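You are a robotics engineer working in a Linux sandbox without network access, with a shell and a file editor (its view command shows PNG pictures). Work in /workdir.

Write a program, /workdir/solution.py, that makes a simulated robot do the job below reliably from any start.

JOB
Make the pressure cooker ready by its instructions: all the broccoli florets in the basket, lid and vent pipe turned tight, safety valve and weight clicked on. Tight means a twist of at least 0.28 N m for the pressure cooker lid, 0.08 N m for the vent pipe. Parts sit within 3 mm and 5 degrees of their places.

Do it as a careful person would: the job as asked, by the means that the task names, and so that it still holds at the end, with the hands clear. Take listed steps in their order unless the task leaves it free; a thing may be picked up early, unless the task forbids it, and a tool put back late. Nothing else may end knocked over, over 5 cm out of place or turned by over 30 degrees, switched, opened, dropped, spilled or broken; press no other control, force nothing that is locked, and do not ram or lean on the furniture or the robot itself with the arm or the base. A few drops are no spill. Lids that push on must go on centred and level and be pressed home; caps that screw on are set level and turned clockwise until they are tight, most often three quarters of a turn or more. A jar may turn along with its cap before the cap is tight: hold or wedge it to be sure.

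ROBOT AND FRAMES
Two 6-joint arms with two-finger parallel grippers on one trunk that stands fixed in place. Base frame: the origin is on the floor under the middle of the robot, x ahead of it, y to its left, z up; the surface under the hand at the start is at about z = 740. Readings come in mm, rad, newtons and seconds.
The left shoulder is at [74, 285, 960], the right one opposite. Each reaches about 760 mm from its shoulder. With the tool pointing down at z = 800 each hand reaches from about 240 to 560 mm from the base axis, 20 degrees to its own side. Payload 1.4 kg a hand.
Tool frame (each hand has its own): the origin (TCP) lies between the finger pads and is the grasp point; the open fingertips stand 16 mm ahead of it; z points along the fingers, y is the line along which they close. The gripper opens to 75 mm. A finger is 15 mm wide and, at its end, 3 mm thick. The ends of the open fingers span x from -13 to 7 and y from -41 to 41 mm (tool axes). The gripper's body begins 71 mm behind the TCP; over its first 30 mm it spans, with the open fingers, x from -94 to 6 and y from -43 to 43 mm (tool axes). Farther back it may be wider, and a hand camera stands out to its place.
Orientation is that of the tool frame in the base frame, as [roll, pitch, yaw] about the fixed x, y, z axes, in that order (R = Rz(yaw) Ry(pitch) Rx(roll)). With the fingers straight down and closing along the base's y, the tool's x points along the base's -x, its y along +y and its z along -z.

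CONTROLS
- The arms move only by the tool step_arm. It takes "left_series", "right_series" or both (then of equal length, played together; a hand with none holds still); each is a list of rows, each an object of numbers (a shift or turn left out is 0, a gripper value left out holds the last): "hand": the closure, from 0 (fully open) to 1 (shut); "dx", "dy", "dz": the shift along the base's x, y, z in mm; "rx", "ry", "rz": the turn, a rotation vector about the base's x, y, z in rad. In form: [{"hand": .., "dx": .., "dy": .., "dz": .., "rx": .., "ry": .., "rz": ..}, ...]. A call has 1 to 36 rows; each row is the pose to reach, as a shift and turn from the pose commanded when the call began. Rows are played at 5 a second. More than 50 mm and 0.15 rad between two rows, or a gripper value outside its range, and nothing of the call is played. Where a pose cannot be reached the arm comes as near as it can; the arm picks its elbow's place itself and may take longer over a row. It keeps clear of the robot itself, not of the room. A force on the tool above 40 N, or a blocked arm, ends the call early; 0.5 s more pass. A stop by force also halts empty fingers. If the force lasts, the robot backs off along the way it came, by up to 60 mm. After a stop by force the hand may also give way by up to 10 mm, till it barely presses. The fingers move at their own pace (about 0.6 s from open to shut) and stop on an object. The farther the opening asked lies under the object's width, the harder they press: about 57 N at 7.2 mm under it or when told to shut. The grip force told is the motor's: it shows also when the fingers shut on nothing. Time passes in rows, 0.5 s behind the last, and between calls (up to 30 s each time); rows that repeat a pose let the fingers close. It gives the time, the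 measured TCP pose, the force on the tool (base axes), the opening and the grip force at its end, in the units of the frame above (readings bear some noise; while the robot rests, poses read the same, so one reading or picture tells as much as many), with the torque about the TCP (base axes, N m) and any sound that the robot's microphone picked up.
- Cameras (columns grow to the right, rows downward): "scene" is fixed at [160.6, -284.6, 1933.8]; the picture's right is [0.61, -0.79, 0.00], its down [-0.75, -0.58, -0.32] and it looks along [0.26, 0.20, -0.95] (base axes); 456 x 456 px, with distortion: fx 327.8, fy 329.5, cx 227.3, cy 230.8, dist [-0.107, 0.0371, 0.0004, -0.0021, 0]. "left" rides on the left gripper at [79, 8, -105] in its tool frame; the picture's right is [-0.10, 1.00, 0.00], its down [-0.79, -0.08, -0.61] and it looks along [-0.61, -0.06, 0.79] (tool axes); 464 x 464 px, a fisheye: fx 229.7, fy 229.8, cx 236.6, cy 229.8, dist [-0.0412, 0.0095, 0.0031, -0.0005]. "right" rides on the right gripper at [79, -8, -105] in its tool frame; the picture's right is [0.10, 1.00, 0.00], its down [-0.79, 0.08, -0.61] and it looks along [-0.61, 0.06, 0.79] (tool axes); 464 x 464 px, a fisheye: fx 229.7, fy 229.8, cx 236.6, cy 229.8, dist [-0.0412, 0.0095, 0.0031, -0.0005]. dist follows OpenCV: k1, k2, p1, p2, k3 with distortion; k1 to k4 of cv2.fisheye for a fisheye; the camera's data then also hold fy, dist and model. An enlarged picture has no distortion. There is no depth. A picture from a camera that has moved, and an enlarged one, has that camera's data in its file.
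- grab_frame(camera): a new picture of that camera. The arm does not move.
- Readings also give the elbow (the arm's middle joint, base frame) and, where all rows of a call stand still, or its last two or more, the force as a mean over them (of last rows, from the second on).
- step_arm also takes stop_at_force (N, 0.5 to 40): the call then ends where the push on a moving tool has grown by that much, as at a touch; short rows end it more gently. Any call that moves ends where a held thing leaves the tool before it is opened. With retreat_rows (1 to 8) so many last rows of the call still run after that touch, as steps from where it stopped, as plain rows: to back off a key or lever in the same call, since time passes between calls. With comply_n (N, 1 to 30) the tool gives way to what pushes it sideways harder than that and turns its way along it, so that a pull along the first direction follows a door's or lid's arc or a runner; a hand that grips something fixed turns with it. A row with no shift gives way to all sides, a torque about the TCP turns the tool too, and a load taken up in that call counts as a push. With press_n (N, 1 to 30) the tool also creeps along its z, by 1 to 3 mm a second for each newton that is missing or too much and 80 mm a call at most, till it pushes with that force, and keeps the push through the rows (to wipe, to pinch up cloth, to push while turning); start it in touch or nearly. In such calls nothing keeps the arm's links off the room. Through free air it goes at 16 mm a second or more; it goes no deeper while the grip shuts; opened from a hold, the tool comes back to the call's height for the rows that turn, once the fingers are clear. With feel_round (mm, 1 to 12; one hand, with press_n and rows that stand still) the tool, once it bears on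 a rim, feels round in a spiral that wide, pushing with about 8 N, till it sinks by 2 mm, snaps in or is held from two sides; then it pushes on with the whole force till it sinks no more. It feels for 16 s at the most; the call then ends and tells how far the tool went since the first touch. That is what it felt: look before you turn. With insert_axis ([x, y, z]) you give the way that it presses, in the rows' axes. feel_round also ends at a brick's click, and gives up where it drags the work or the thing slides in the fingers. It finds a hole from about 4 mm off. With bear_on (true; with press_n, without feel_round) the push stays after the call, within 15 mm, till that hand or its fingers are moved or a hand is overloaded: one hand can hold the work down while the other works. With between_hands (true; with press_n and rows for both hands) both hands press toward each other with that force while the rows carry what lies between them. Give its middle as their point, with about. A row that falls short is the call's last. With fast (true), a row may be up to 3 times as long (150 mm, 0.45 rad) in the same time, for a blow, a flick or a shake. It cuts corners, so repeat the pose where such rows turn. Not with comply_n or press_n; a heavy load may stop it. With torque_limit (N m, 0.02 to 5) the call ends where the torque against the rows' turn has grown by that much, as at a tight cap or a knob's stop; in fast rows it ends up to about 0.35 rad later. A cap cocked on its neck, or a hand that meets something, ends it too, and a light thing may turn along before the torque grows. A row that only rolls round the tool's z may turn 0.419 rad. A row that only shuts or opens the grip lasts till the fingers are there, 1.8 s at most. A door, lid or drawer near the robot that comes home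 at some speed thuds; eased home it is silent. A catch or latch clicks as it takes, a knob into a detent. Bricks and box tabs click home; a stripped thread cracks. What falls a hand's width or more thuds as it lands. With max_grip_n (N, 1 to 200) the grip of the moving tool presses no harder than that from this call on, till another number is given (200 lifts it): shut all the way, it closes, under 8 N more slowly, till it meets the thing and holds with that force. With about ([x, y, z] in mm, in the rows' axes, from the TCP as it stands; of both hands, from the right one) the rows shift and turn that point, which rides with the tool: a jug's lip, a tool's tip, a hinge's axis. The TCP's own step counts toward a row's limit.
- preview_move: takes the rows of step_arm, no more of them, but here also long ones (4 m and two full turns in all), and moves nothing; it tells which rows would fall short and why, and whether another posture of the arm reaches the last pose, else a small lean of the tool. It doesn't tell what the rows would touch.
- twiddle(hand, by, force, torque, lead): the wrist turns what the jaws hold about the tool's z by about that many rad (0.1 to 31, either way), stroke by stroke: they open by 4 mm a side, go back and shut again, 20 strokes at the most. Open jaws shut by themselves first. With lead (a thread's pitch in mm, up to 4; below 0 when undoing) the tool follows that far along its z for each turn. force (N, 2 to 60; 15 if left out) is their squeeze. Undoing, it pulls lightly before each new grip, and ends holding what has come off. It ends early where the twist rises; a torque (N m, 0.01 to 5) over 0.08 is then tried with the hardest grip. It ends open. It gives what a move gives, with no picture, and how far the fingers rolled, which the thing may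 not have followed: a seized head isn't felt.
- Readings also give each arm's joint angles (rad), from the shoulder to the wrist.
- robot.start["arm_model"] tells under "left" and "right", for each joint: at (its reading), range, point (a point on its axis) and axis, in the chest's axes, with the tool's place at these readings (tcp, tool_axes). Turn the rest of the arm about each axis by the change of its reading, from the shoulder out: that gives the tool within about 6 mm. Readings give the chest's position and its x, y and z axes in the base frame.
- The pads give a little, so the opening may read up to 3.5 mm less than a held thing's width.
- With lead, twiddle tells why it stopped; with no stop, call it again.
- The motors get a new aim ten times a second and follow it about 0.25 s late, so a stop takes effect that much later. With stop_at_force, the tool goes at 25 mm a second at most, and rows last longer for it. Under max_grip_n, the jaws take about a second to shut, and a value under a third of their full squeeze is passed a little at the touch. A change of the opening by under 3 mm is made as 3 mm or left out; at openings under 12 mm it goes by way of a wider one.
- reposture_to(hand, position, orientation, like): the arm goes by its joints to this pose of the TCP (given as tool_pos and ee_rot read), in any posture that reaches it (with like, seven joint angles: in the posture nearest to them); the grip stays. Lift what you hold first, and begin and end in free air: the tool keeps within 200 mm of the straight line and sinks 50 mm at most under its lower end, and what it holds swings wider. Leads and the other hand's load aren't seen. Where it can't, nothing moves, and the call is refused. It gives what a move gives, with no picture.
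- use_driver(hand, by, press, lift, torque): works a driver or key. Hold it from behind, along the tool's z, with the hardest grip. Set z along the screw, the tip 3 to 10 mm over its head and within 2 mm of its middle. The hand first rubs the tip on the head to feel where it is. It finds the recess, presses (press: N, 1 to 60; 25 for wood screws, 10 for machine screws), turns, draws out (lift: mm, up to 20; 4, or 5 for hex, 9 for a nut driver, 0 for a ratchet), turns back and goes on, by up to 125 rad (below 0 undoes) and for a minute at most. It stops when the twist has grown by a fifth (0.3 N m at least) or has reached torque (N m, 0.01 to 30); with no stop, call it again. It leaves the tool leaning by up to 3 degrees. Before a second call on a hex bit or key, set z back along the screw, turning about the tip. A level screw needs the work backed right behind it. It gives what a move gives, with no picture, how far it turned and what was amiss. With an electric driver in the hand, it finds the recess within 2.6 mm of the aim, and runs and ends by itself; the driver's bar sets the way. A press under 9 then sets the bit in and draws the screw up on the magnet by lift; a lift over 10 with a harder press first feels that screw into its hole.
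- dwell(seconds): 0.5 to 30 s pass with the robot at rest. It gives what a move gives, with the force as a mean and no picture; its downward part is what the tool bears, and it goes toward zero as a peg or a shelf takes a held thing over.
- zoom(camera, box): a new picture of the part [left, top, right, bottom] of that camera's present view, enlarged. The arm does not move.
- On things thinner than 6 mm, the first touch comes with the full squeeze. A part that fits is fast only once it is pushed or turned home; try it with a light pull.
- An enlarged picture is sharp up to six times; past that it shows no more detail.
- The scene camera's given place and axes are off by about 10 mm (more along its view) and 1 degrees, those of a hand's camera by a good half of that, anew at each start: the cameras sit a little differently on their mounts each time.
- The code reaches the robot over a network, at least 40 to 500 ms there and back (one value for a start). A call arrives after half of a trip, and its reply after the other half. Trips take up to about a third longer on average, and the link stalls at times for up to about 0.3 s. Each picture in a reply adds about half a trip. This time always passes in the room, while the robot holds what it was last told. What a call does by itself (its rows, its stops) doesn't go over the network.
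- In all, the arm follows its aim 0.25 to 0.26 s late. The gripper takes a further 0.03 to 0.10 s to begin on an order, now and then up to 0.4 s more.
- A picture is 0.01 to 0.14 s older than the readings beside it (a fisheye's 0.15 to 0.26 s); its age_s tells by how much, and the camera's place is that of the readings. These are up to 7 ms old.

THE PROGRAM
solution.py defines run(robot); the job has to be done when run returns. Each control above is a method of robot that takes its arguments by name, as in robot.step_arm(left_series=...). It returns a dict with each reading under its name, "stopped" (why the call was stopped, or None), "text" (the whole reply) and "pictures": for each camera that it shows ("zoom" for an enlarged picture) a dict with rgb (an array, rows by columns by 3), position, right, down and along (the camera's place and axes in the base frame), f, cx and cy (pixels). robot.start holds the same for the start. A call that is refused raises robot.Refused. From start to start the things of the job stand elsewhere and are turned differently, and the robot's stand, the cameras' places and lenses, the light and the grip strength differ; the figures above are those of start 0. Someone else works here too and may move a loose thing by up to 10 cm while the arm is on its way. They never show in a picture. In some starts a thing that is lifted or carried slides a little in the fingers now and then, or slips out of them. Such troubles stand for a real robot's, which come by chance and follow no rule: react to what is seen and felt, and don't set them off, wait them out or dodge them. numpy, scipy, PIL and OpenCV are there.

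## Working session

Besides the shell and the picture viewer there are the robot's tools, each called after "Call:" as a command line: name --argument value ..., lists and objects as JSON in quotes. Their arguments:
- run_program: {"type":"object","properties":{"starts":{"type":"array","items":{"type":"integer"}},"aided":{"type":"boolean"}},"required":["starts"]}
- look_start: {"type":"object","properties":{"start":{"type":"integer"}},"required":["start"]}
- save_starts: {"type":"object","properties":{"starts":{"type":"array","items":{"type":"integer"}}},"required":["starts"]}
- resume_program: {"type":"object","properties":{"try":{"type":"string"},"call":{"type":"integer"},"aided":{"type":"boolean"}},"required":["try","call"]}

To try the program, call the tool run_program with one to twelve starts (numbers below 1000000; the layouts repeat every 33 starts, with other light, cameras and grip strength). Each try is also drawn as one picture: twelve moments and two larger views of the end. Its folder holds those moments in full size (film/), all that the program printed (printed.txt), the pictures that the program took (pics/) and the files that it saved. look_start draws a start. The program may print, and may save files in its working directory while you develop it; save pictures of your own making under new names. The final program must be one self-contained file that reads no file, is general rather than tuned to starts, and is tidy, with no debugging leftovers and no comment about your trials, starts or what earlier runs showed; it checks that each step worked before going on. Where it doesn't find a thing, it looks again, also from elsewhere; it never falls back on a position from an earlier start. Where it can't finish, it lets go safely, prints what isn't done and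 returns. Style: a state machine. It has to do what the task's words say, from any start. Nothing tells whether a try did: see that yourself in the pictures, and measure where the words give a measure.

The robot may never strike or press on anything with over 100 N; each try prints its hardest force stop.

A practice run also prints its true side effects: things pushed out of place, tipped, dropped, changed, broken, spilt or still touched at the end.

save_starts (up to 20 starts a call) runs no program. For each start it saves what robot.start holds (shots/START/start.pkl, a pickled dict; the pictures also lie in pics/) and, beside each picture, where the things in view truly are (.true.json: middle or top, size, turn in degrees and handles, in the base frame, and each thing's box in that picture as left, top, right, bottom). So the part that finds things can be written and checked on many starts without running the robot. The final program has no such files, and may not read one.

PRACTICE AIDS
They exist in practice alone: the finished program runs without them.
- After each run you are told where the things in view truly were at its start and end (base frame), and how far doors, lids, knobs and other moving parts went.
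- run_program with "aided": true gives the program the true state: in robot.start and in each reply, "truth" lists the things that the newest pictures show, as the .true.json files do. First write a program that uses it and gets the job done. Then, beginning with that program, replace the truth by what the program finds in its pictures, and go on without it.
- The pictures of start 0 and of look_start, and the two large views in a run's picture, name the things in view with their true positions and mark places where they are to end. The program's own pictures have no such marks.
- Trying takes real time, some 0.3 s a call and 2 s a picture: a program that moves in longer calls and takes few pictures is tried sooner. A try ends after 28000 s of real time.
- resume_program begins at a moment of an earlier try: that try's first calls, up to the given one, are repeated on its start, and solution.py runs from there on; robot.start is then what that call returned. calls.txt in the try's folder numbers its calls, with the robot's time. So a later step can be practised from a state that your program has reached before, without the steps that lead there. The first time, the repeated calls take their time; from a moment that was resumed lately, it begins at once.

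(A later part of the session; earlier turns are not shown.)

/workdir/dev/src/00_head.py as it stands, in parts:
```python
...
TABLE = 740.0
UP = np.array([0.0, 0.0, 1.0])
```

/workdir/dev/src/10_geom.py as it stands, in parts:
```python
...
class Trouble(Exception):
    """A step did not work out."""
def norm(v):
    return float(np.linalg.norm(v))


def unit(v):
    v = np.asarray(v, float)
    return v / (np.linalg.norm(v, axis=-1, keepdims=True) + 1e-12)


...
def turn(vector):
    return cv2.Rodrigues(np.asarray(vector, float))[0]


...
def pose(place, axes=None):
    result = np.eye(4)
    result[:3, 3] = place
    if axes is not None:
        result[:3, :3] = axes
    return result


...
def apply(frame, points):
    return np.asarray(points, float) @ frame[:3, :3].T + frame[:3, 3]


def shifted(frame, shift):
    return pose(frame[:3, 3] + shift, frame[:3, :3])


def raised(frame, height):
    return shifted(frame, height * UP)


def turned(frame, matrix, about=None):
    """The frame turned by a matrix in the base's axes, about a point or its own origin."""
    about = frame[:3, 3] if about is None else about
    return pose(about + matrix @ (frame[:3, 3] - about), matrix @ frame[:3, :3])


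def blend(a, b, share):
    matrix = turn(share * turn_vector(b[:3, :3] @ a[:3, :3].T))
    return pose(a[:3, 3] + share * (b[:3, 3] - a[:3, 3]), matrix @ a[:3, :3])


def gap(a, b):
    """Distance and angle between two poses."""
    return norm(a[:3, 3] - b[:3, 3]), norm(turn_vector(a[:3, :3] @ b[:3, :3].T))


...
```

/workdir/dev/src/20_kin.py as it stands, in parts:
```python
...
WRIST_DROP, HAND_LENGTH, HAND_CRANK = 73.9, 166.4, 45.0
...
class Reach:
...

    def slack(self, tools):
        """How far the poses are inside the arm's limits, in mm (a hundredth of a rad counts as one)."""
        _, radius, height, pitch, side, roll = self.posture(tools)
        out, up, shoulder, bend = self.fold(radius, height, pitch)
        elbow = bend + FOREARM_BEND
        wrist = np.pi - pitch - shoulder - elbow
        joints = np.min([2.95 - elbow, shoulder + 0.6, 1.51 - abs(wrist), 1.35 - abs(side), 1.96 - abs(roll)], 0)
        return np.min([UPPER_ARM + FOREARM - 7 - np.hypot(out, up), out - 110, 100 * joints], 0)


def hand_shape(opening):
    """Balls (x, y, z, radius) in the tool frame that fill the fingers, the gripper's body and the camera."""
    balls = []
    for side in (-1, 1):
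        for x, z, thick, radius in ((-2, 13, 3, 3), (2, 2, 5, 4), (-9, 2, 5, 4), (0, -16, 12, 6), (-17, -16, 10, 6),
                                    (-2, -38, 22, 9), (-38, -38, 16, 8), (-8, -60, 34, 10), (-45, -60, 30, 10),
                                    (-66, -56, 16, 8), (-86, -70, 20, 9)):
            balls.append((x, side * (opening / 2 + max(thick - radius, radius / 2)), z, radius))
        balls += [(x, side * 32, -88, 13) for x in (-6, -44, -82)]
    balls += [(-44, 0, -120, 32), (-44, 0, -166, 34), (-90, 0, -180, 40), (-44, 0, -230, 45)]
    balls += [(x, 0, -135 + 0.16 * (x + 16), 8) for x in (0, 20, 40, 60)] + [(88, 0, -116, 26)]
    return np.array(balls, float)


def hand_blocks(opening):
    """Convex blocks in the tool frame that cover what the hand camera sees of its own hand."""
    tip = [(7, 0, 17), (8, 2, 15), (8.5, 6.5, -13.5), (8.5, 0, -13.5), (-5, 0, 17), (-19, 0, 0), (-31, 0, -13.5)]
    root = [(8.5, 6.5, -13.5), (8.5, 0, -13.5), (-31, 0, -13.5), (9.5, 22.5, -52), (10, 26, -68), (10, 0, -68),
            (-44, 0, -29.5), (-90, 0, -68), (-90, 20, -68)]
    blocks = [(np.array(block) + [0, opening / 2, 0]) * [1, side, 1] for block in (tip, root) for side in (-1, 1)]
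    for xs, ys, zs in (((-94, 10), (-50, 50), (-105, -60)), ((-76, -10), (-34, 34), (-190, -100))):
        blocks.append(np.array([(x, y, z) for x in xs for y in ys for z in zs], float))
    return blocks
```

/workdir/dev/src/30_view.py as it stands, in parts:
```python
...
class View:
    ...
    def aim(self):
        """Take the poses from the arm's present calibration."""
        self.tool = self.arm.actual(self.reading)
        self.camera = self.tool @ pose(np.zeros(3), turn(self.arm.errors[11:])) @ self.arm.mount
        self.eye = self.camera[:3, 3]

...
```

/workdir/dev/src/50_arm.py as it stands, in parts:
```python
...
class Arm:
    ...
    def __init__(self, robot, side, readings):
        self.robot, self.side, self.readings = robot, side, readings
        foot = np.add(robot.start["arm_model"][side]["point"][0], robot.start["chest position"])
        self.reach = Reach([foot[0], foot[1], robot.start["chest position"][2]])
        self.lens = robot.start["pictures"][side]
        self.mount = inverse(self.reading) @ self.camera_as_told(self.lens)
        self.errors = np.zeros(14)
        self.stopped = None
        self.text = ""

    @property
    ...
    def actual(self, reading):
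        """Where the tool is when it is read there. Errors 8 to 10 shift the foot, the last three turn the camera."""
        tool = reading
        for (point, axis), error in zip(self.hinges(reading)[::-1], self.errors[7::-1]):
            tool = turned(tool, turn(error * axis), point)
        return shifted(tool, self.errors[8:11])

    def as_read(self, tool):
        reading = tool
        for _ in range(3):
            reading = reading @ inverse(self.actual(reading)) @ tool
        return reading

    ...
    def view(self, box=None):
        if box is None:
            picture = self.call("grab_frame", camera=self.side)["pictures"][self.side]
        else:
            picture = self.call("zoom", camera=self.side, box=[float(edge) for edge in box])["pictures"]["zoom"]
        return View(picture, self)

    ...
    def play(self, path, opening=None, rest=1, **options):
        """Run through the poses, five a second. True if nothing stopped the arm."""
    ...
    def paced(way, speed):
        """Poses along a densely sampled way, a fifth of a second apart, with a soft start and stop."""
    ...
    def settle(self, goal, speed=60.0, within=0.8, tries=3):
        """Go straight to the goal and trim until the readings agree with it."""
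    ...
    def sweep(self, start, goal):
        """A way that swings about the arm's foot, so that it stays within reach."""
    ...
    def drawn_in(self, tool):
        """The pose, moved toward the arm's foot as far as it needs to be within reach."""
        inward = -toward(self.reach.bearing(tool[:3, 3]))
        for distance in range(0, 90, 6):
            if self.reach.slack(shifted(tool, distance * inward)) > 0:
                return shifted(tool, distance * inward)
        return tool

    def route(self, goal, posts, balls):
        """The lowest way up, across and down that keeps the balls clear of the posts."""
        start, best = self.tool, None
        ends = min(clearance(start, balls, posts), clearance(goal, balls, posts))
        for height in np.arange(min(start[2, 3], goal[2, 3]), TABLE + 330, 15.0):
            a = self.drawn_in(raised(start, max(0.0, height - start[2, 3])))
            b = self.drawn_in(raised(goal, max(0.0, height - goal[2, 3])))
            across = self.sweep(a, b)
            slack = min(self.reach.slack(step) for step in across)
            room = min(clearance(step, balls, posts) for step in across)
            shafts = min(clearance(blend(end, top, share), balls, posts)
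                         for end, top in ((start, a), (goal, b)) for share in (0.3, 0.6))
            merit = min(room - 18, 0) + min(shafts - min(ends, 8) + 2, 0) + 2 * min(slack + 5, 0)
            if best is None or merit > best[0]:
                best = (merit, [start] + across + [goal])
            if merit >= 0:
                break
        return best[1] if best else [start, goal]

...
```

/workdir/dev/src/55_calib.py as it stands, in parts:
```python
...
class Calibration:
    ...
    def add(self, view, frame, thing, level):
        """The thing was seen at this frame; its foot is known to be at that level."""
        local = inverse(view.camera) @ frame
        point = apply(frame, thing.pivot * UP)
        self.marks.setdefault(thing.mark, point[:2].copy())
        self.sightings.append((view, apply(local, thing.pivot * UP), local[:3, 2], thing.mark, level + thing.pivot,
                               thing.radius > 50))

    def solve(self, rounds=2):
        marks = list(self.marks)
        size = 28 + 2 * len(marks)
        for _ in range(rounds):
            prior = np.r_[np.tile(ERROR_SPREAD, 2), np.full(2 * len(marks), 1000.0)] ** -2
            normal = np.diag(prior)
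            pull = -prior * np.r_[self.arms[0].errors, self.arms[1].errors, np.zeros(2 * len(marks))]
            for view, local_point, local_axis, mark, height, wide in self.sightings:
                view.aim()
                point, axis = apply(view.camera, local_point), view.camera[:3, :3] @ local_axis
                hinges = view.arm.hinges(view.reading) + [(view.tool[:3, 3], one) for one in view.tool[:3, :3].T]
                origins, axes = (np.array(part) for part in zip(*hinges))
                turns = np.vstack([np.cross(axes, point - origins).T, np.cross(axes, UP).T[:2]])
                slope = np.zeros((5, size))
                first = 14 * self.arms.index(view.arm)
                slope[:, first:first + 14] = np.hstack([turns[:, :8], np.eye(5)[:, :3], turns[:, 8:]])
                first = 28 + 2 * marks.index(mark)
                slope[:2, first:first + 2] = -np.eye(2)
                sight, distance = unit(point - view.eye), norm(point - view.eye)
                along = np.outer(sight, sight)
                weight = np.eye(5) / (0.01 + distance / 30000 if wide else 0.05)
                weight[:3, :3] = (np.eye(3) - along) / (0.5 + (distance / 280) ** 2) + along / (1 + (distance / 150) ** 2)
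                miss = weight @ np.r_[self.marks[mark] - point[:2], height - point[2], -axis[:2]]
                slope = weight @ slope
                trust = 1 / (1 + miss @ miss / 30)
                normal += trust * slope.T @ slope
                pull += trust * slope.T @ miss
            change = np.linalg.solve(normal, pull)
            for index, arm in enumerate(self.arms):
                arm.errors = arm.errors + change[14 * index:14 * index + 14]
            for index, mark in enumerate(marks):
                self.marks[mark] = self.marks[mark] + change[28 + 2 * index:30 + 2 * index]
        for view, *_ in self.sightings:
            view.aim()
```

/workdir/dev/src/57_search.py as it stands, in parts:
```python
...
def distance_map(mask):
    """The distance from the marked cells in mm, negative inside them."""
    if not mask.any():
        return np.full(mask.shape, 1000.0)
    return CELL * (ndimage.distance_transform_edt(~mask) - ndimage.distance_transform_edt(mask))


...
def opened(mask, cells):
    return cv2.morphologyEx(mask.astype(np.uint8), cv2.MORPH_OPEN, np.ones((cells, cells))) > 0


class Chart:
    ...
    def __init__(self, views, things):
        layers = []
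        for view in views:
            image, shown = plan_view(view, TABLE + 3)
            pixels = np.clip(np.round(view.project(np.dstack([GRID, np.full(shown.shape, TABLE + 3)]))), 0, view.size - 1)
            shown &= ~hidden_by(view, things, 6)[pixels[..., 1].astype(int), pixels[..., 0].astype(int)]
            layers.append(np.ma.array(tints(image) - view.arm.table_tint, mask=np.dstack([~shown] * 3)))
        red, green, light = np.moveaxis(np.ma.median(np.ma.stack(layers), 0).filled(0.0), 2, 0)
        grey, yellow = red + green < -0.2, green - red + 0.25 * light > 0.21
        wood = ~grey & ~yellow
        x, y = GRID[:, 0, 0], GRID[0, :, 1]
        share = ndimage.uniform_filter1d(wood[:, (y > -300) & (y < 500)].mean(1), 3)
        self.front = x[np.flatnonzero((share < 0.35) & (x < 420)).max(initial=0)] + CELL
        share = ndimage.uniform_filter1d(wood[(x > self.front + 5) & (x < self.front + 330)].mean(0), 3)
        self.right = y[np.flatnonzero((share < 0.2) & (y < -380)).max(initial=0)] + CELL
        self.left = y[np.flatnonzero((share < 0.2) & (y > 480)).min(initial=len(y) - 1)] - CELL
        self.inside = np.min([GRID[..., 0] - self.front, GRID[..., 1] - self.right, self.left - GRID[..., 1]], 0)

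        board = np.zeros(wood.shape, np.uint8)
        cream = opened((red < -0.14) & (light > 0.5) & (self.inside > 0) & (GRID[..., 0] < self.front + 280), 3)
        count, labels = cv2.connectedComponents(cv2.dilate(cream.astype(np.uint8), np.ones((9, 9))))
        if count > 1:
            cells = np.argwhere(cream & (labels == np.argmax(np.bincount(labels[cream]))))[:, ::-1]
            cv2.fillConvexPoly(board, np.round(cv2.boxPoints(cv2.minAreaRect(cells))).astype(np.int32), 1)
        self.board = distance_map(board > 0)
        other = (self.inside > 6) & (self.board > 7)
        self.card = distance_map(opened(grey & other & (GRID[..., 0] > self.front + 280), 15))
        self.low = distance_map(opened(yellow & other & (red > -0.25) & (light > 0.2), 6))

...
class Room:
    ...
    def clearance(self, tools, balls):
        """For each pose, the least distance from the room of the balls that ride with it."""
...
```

View /workdir/tmp/a.png

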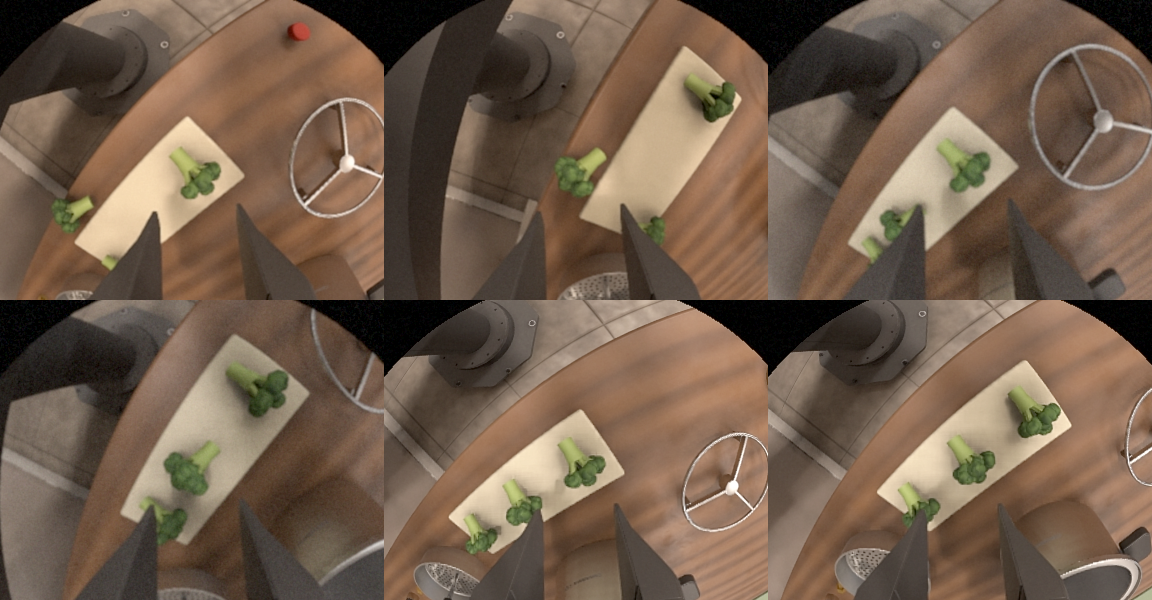

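```bash
cd /workdir/dev && python3 - <<'E'
import re
def sub(f,a,b,cnt=1):
    s=open(f).read(); assert a in s,(f,a); open(f,'w').write(s.replace(a,b,cnt))
# hand shape with allowance
sub('src/20_kin.py','''    """Balls (x, y, z, radius) in the tool frame that fill the fingers, the gripper's body and the camera."""''',
'''    """Balls (x, y, z, radius, allowance) in the tool frame that fill the fingers, the gripper's body and the camera.

    The allowance counts as clearance: the fingertips are placed better than the rest and have to come close.
    """''')
sub('src/20_kin.py','''    return np.array(balls, float)
''','''    balls = np.array(balls, float)
    return np.column_stack([balls, np.clip(0.15 * (balls[:, 2] + 30), 0, 6)])
''')
sub('src/30_view.py','''        self.camera = self.tool @ pose(np.zeros(3), turn(self.arm.errors[11:])) @ self.arm.mount
''','''        self.camera = self.arm.camera(self.tool)
''')
s=open('src/50_arm.py').read()
i=s.index('    def route(self')
s=s[:i]+'''    def slack(self, tools):
        """How far the poses are inside the arm's limits, which hold for the roll as it is read."""
        return self.reach.slack(tools @ turned(np.eye(4), turn(-self.errors[7] * UP), np.array([-HAND_CRANK, 0, 0])))

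    def route(self, goal, room, balls):
        """The lowest way up, across and down that keeps the balls clear of the room."""
        start, best = self.tool, None
        ends = room.clearance(np.array([start, goal]), balls)
        for height in np.arange(min(start[2, 3], goal[2, 3]), max(TABLE + 330, start[2, 3] + 1), 15.0):
            tops = [self.drawn_in(raised(end, height - end[2, 3])) if height > end[2, 3] else end
                    for end in (start, goal)]
            across = np.array(self.sweep(*tops))
            needed = np.minimum(np.min([np.minimum(least, 18) - 2 + 0.3 * np.linalg.norm(across[:, :3, 3] - end[:3, 3], axis=1)
                                        for least, end in zip(ends, (start, goal))], 0), 18)
            shafts = np.array([[blend(end, top, share) for share in (0.2, 0.4, 0.7)]
                               for end, top in zip((start, goal), tops)])
            merit = (min(np.min(room.clearance(across, balls) - needed), 0)
                     + min(np.min(room.clearance(shafts, balls).T - np.minimum(ends, 8) + 2), 0)
                     + 2 * min(self.slack(across).min() + 5, 0))
            if best is None or merit > best[0]:
                best = (merit, [start, *across, goal])
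            if merit >= 0:
                break
        return best[1]

    def shape(self, opening=None):
        """The balls that fill the hand and what it holds."""
        balls = hand_shape(max(self.opening, opening or 0.0))
        if self.held is None:
            return balls
        load = self.held.balls()
        load[:, :3] = apply(self.hold, load[:, :3])
        return np.vstack([balls, load])

    def travel(self, goal, room, opening=None):
        way = self.route(goal, room, self.shape(opening))
        if not self.play(self.paced(way, 170.0 if self.held is None else 120.0), opening):
            raise Trouble("the %s arm was stopped on its way: %s" % (self.side, self.stopped))
        if gap(self.tool, goal)[0] > 4:
            self.settle(goal, within=3.0)
'''
s=s.replace('''            if self.reach.slack(shifted(tool, distance * inward)) > 0:''','''            if self.slack(shifted(tool, distance * inward)) > 0:''')
s=s.replace('''        self.stopped = None
        self.text = ""
''','''        self.table_tint = np.zeros(3)
        self.held, self.hold = None, None
        self.stopped, self.text = None, ""
''')
s=s.replace('''    def as_read(self, tool):''','''    def camera(self, tool):
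        return tool @ pose(np.zeros(3), turn(self.errors[11:])) @ self.mount

    def as_read(self, tool):''')
open('src/50_arm.py','w').write(s)
s=open('src/55_calib.py').read()
s=s.replace('''        self.sightings.append((view, apply(local, thing.pivot * UP), local[:3, 2], thing.mark, level + thing.pivot,
                               thing.radius > 50))''','''        self.sightings.append((view.arm, view.reading, apply(local, thing.pivot * UP), local[:3, 2], thing.mark,
                               level + thing.pivot, not thing.small))''')
s=s.replace('''            for view, local_point, local_axis, mark, height, wide in self.sightings:
                view.aim()
                point, axis = apply(view.camera, local_point), view.camera[:3, :3] @ local_axis
                hinges = view.arm.hinges(view.reading) + [(view.tool[:3, 3], one) for one in view.tool[:3, :3].T]
''','''            for arm, reading, local_point, local_axis, mark, height, wide in self.sightings:
                tool = arm.actual(reading)
                camera = arm.camera(tool)
                point, axis = apply(camera, local_point), camera[:3, :3] @ local_axis
                hinges = arm.hinges(reading) + [(tool[:3, 3], one) for one in tool[:3, :3].T]
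''')
s=s.replace("self.arms.index(view.arm)","self.arms.index(arm)")
s=s.replace("sight, distance = unit(point - view.eye), norm(point - view.eye)","sight, distance = unit(point - camera[:3, 3]), norm(point - camera[:3, 3])")
s=s.replace('''        for view, *_ in self.sightings:
            view.aim()
''','')
open('src/55_calib.py','w').write(s)
sub('src/57_search.py',"self.low = distance_map(opened(yellow & other & (red > -0.25) & (light > 0.2), 6))","self.low = distance_map(opened(yellow & other & (red > -0.25), 4))")
E
cd /workdir && python3 tmp/t10.py 2>&1 | tail -42
```

```text
0 247.0 -618.0 654.0 0.6s [('pot', 84, -95.0), ('trivet', -22, -81.0)]
    safety valve [2] 1
    vent pipe [8] 1
    weight [6] 1
    floret [7, 5, 5] 3
2 298.0 -462.0 801.0 0.5s [('pot', -87, -87.0), ('trivet', -19, -79.0)]
    safety valve [3] 1
    vent pipe [6] 1
    weight [6] 1
    floret [8, 7, 6] 3
3 253.0 -468.0 795.0 0.5s [('pot', -90, -90.0), ('trivet', -14, -73.0)]
    safety valve [5] 1
    vent pipe [4] 1
    weight [3, 235] 1
    floret [12, 10, 10] 3
4 253.0 -570.0 702.0 0.6s [('pot', -90, -90.0), ('trivet', -18, -78.0)]
    safety valve [5] 1
    vent pipe [4, 1024] 1
    weight [2] 1
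    floret [10, 12, 2] 3
5 241.0 -564.0 705.0 0.5s [('pot', 87, -93.0), ('trivet', -9, -70.0)]
    safety valve [10] 1
    vent pipe [7] 1
    weight [5, 161] 1
    floret [8, 1, 2] 3
6 292.0 -516.0 753.0 0.5s [('pot', 84, -95.0), ('trivet', 0, -180.0)]
    safety valve [7] 1
    vent pipe [6] 1
    weight [4] 1
    floret [4, 4, 3] 3
10 199.0 -516.0 753.0 0.5s [('pot', 3, 178.0), ('trivet', -10, -71.0)]
    safety valve [2] 1
    vent pipe [3] 1
    weight [3, 539] 1
    floret [8, 5, 5] 3
11 343.0 -570.0 696.0 0.5s [('pot', 87, -90.0), ('trivet', -35, -93.0)]
    safety valve [10] 1
    vent pipe [10] 1
    weight [12] 1
    floret [3, 4, 7] 3
```

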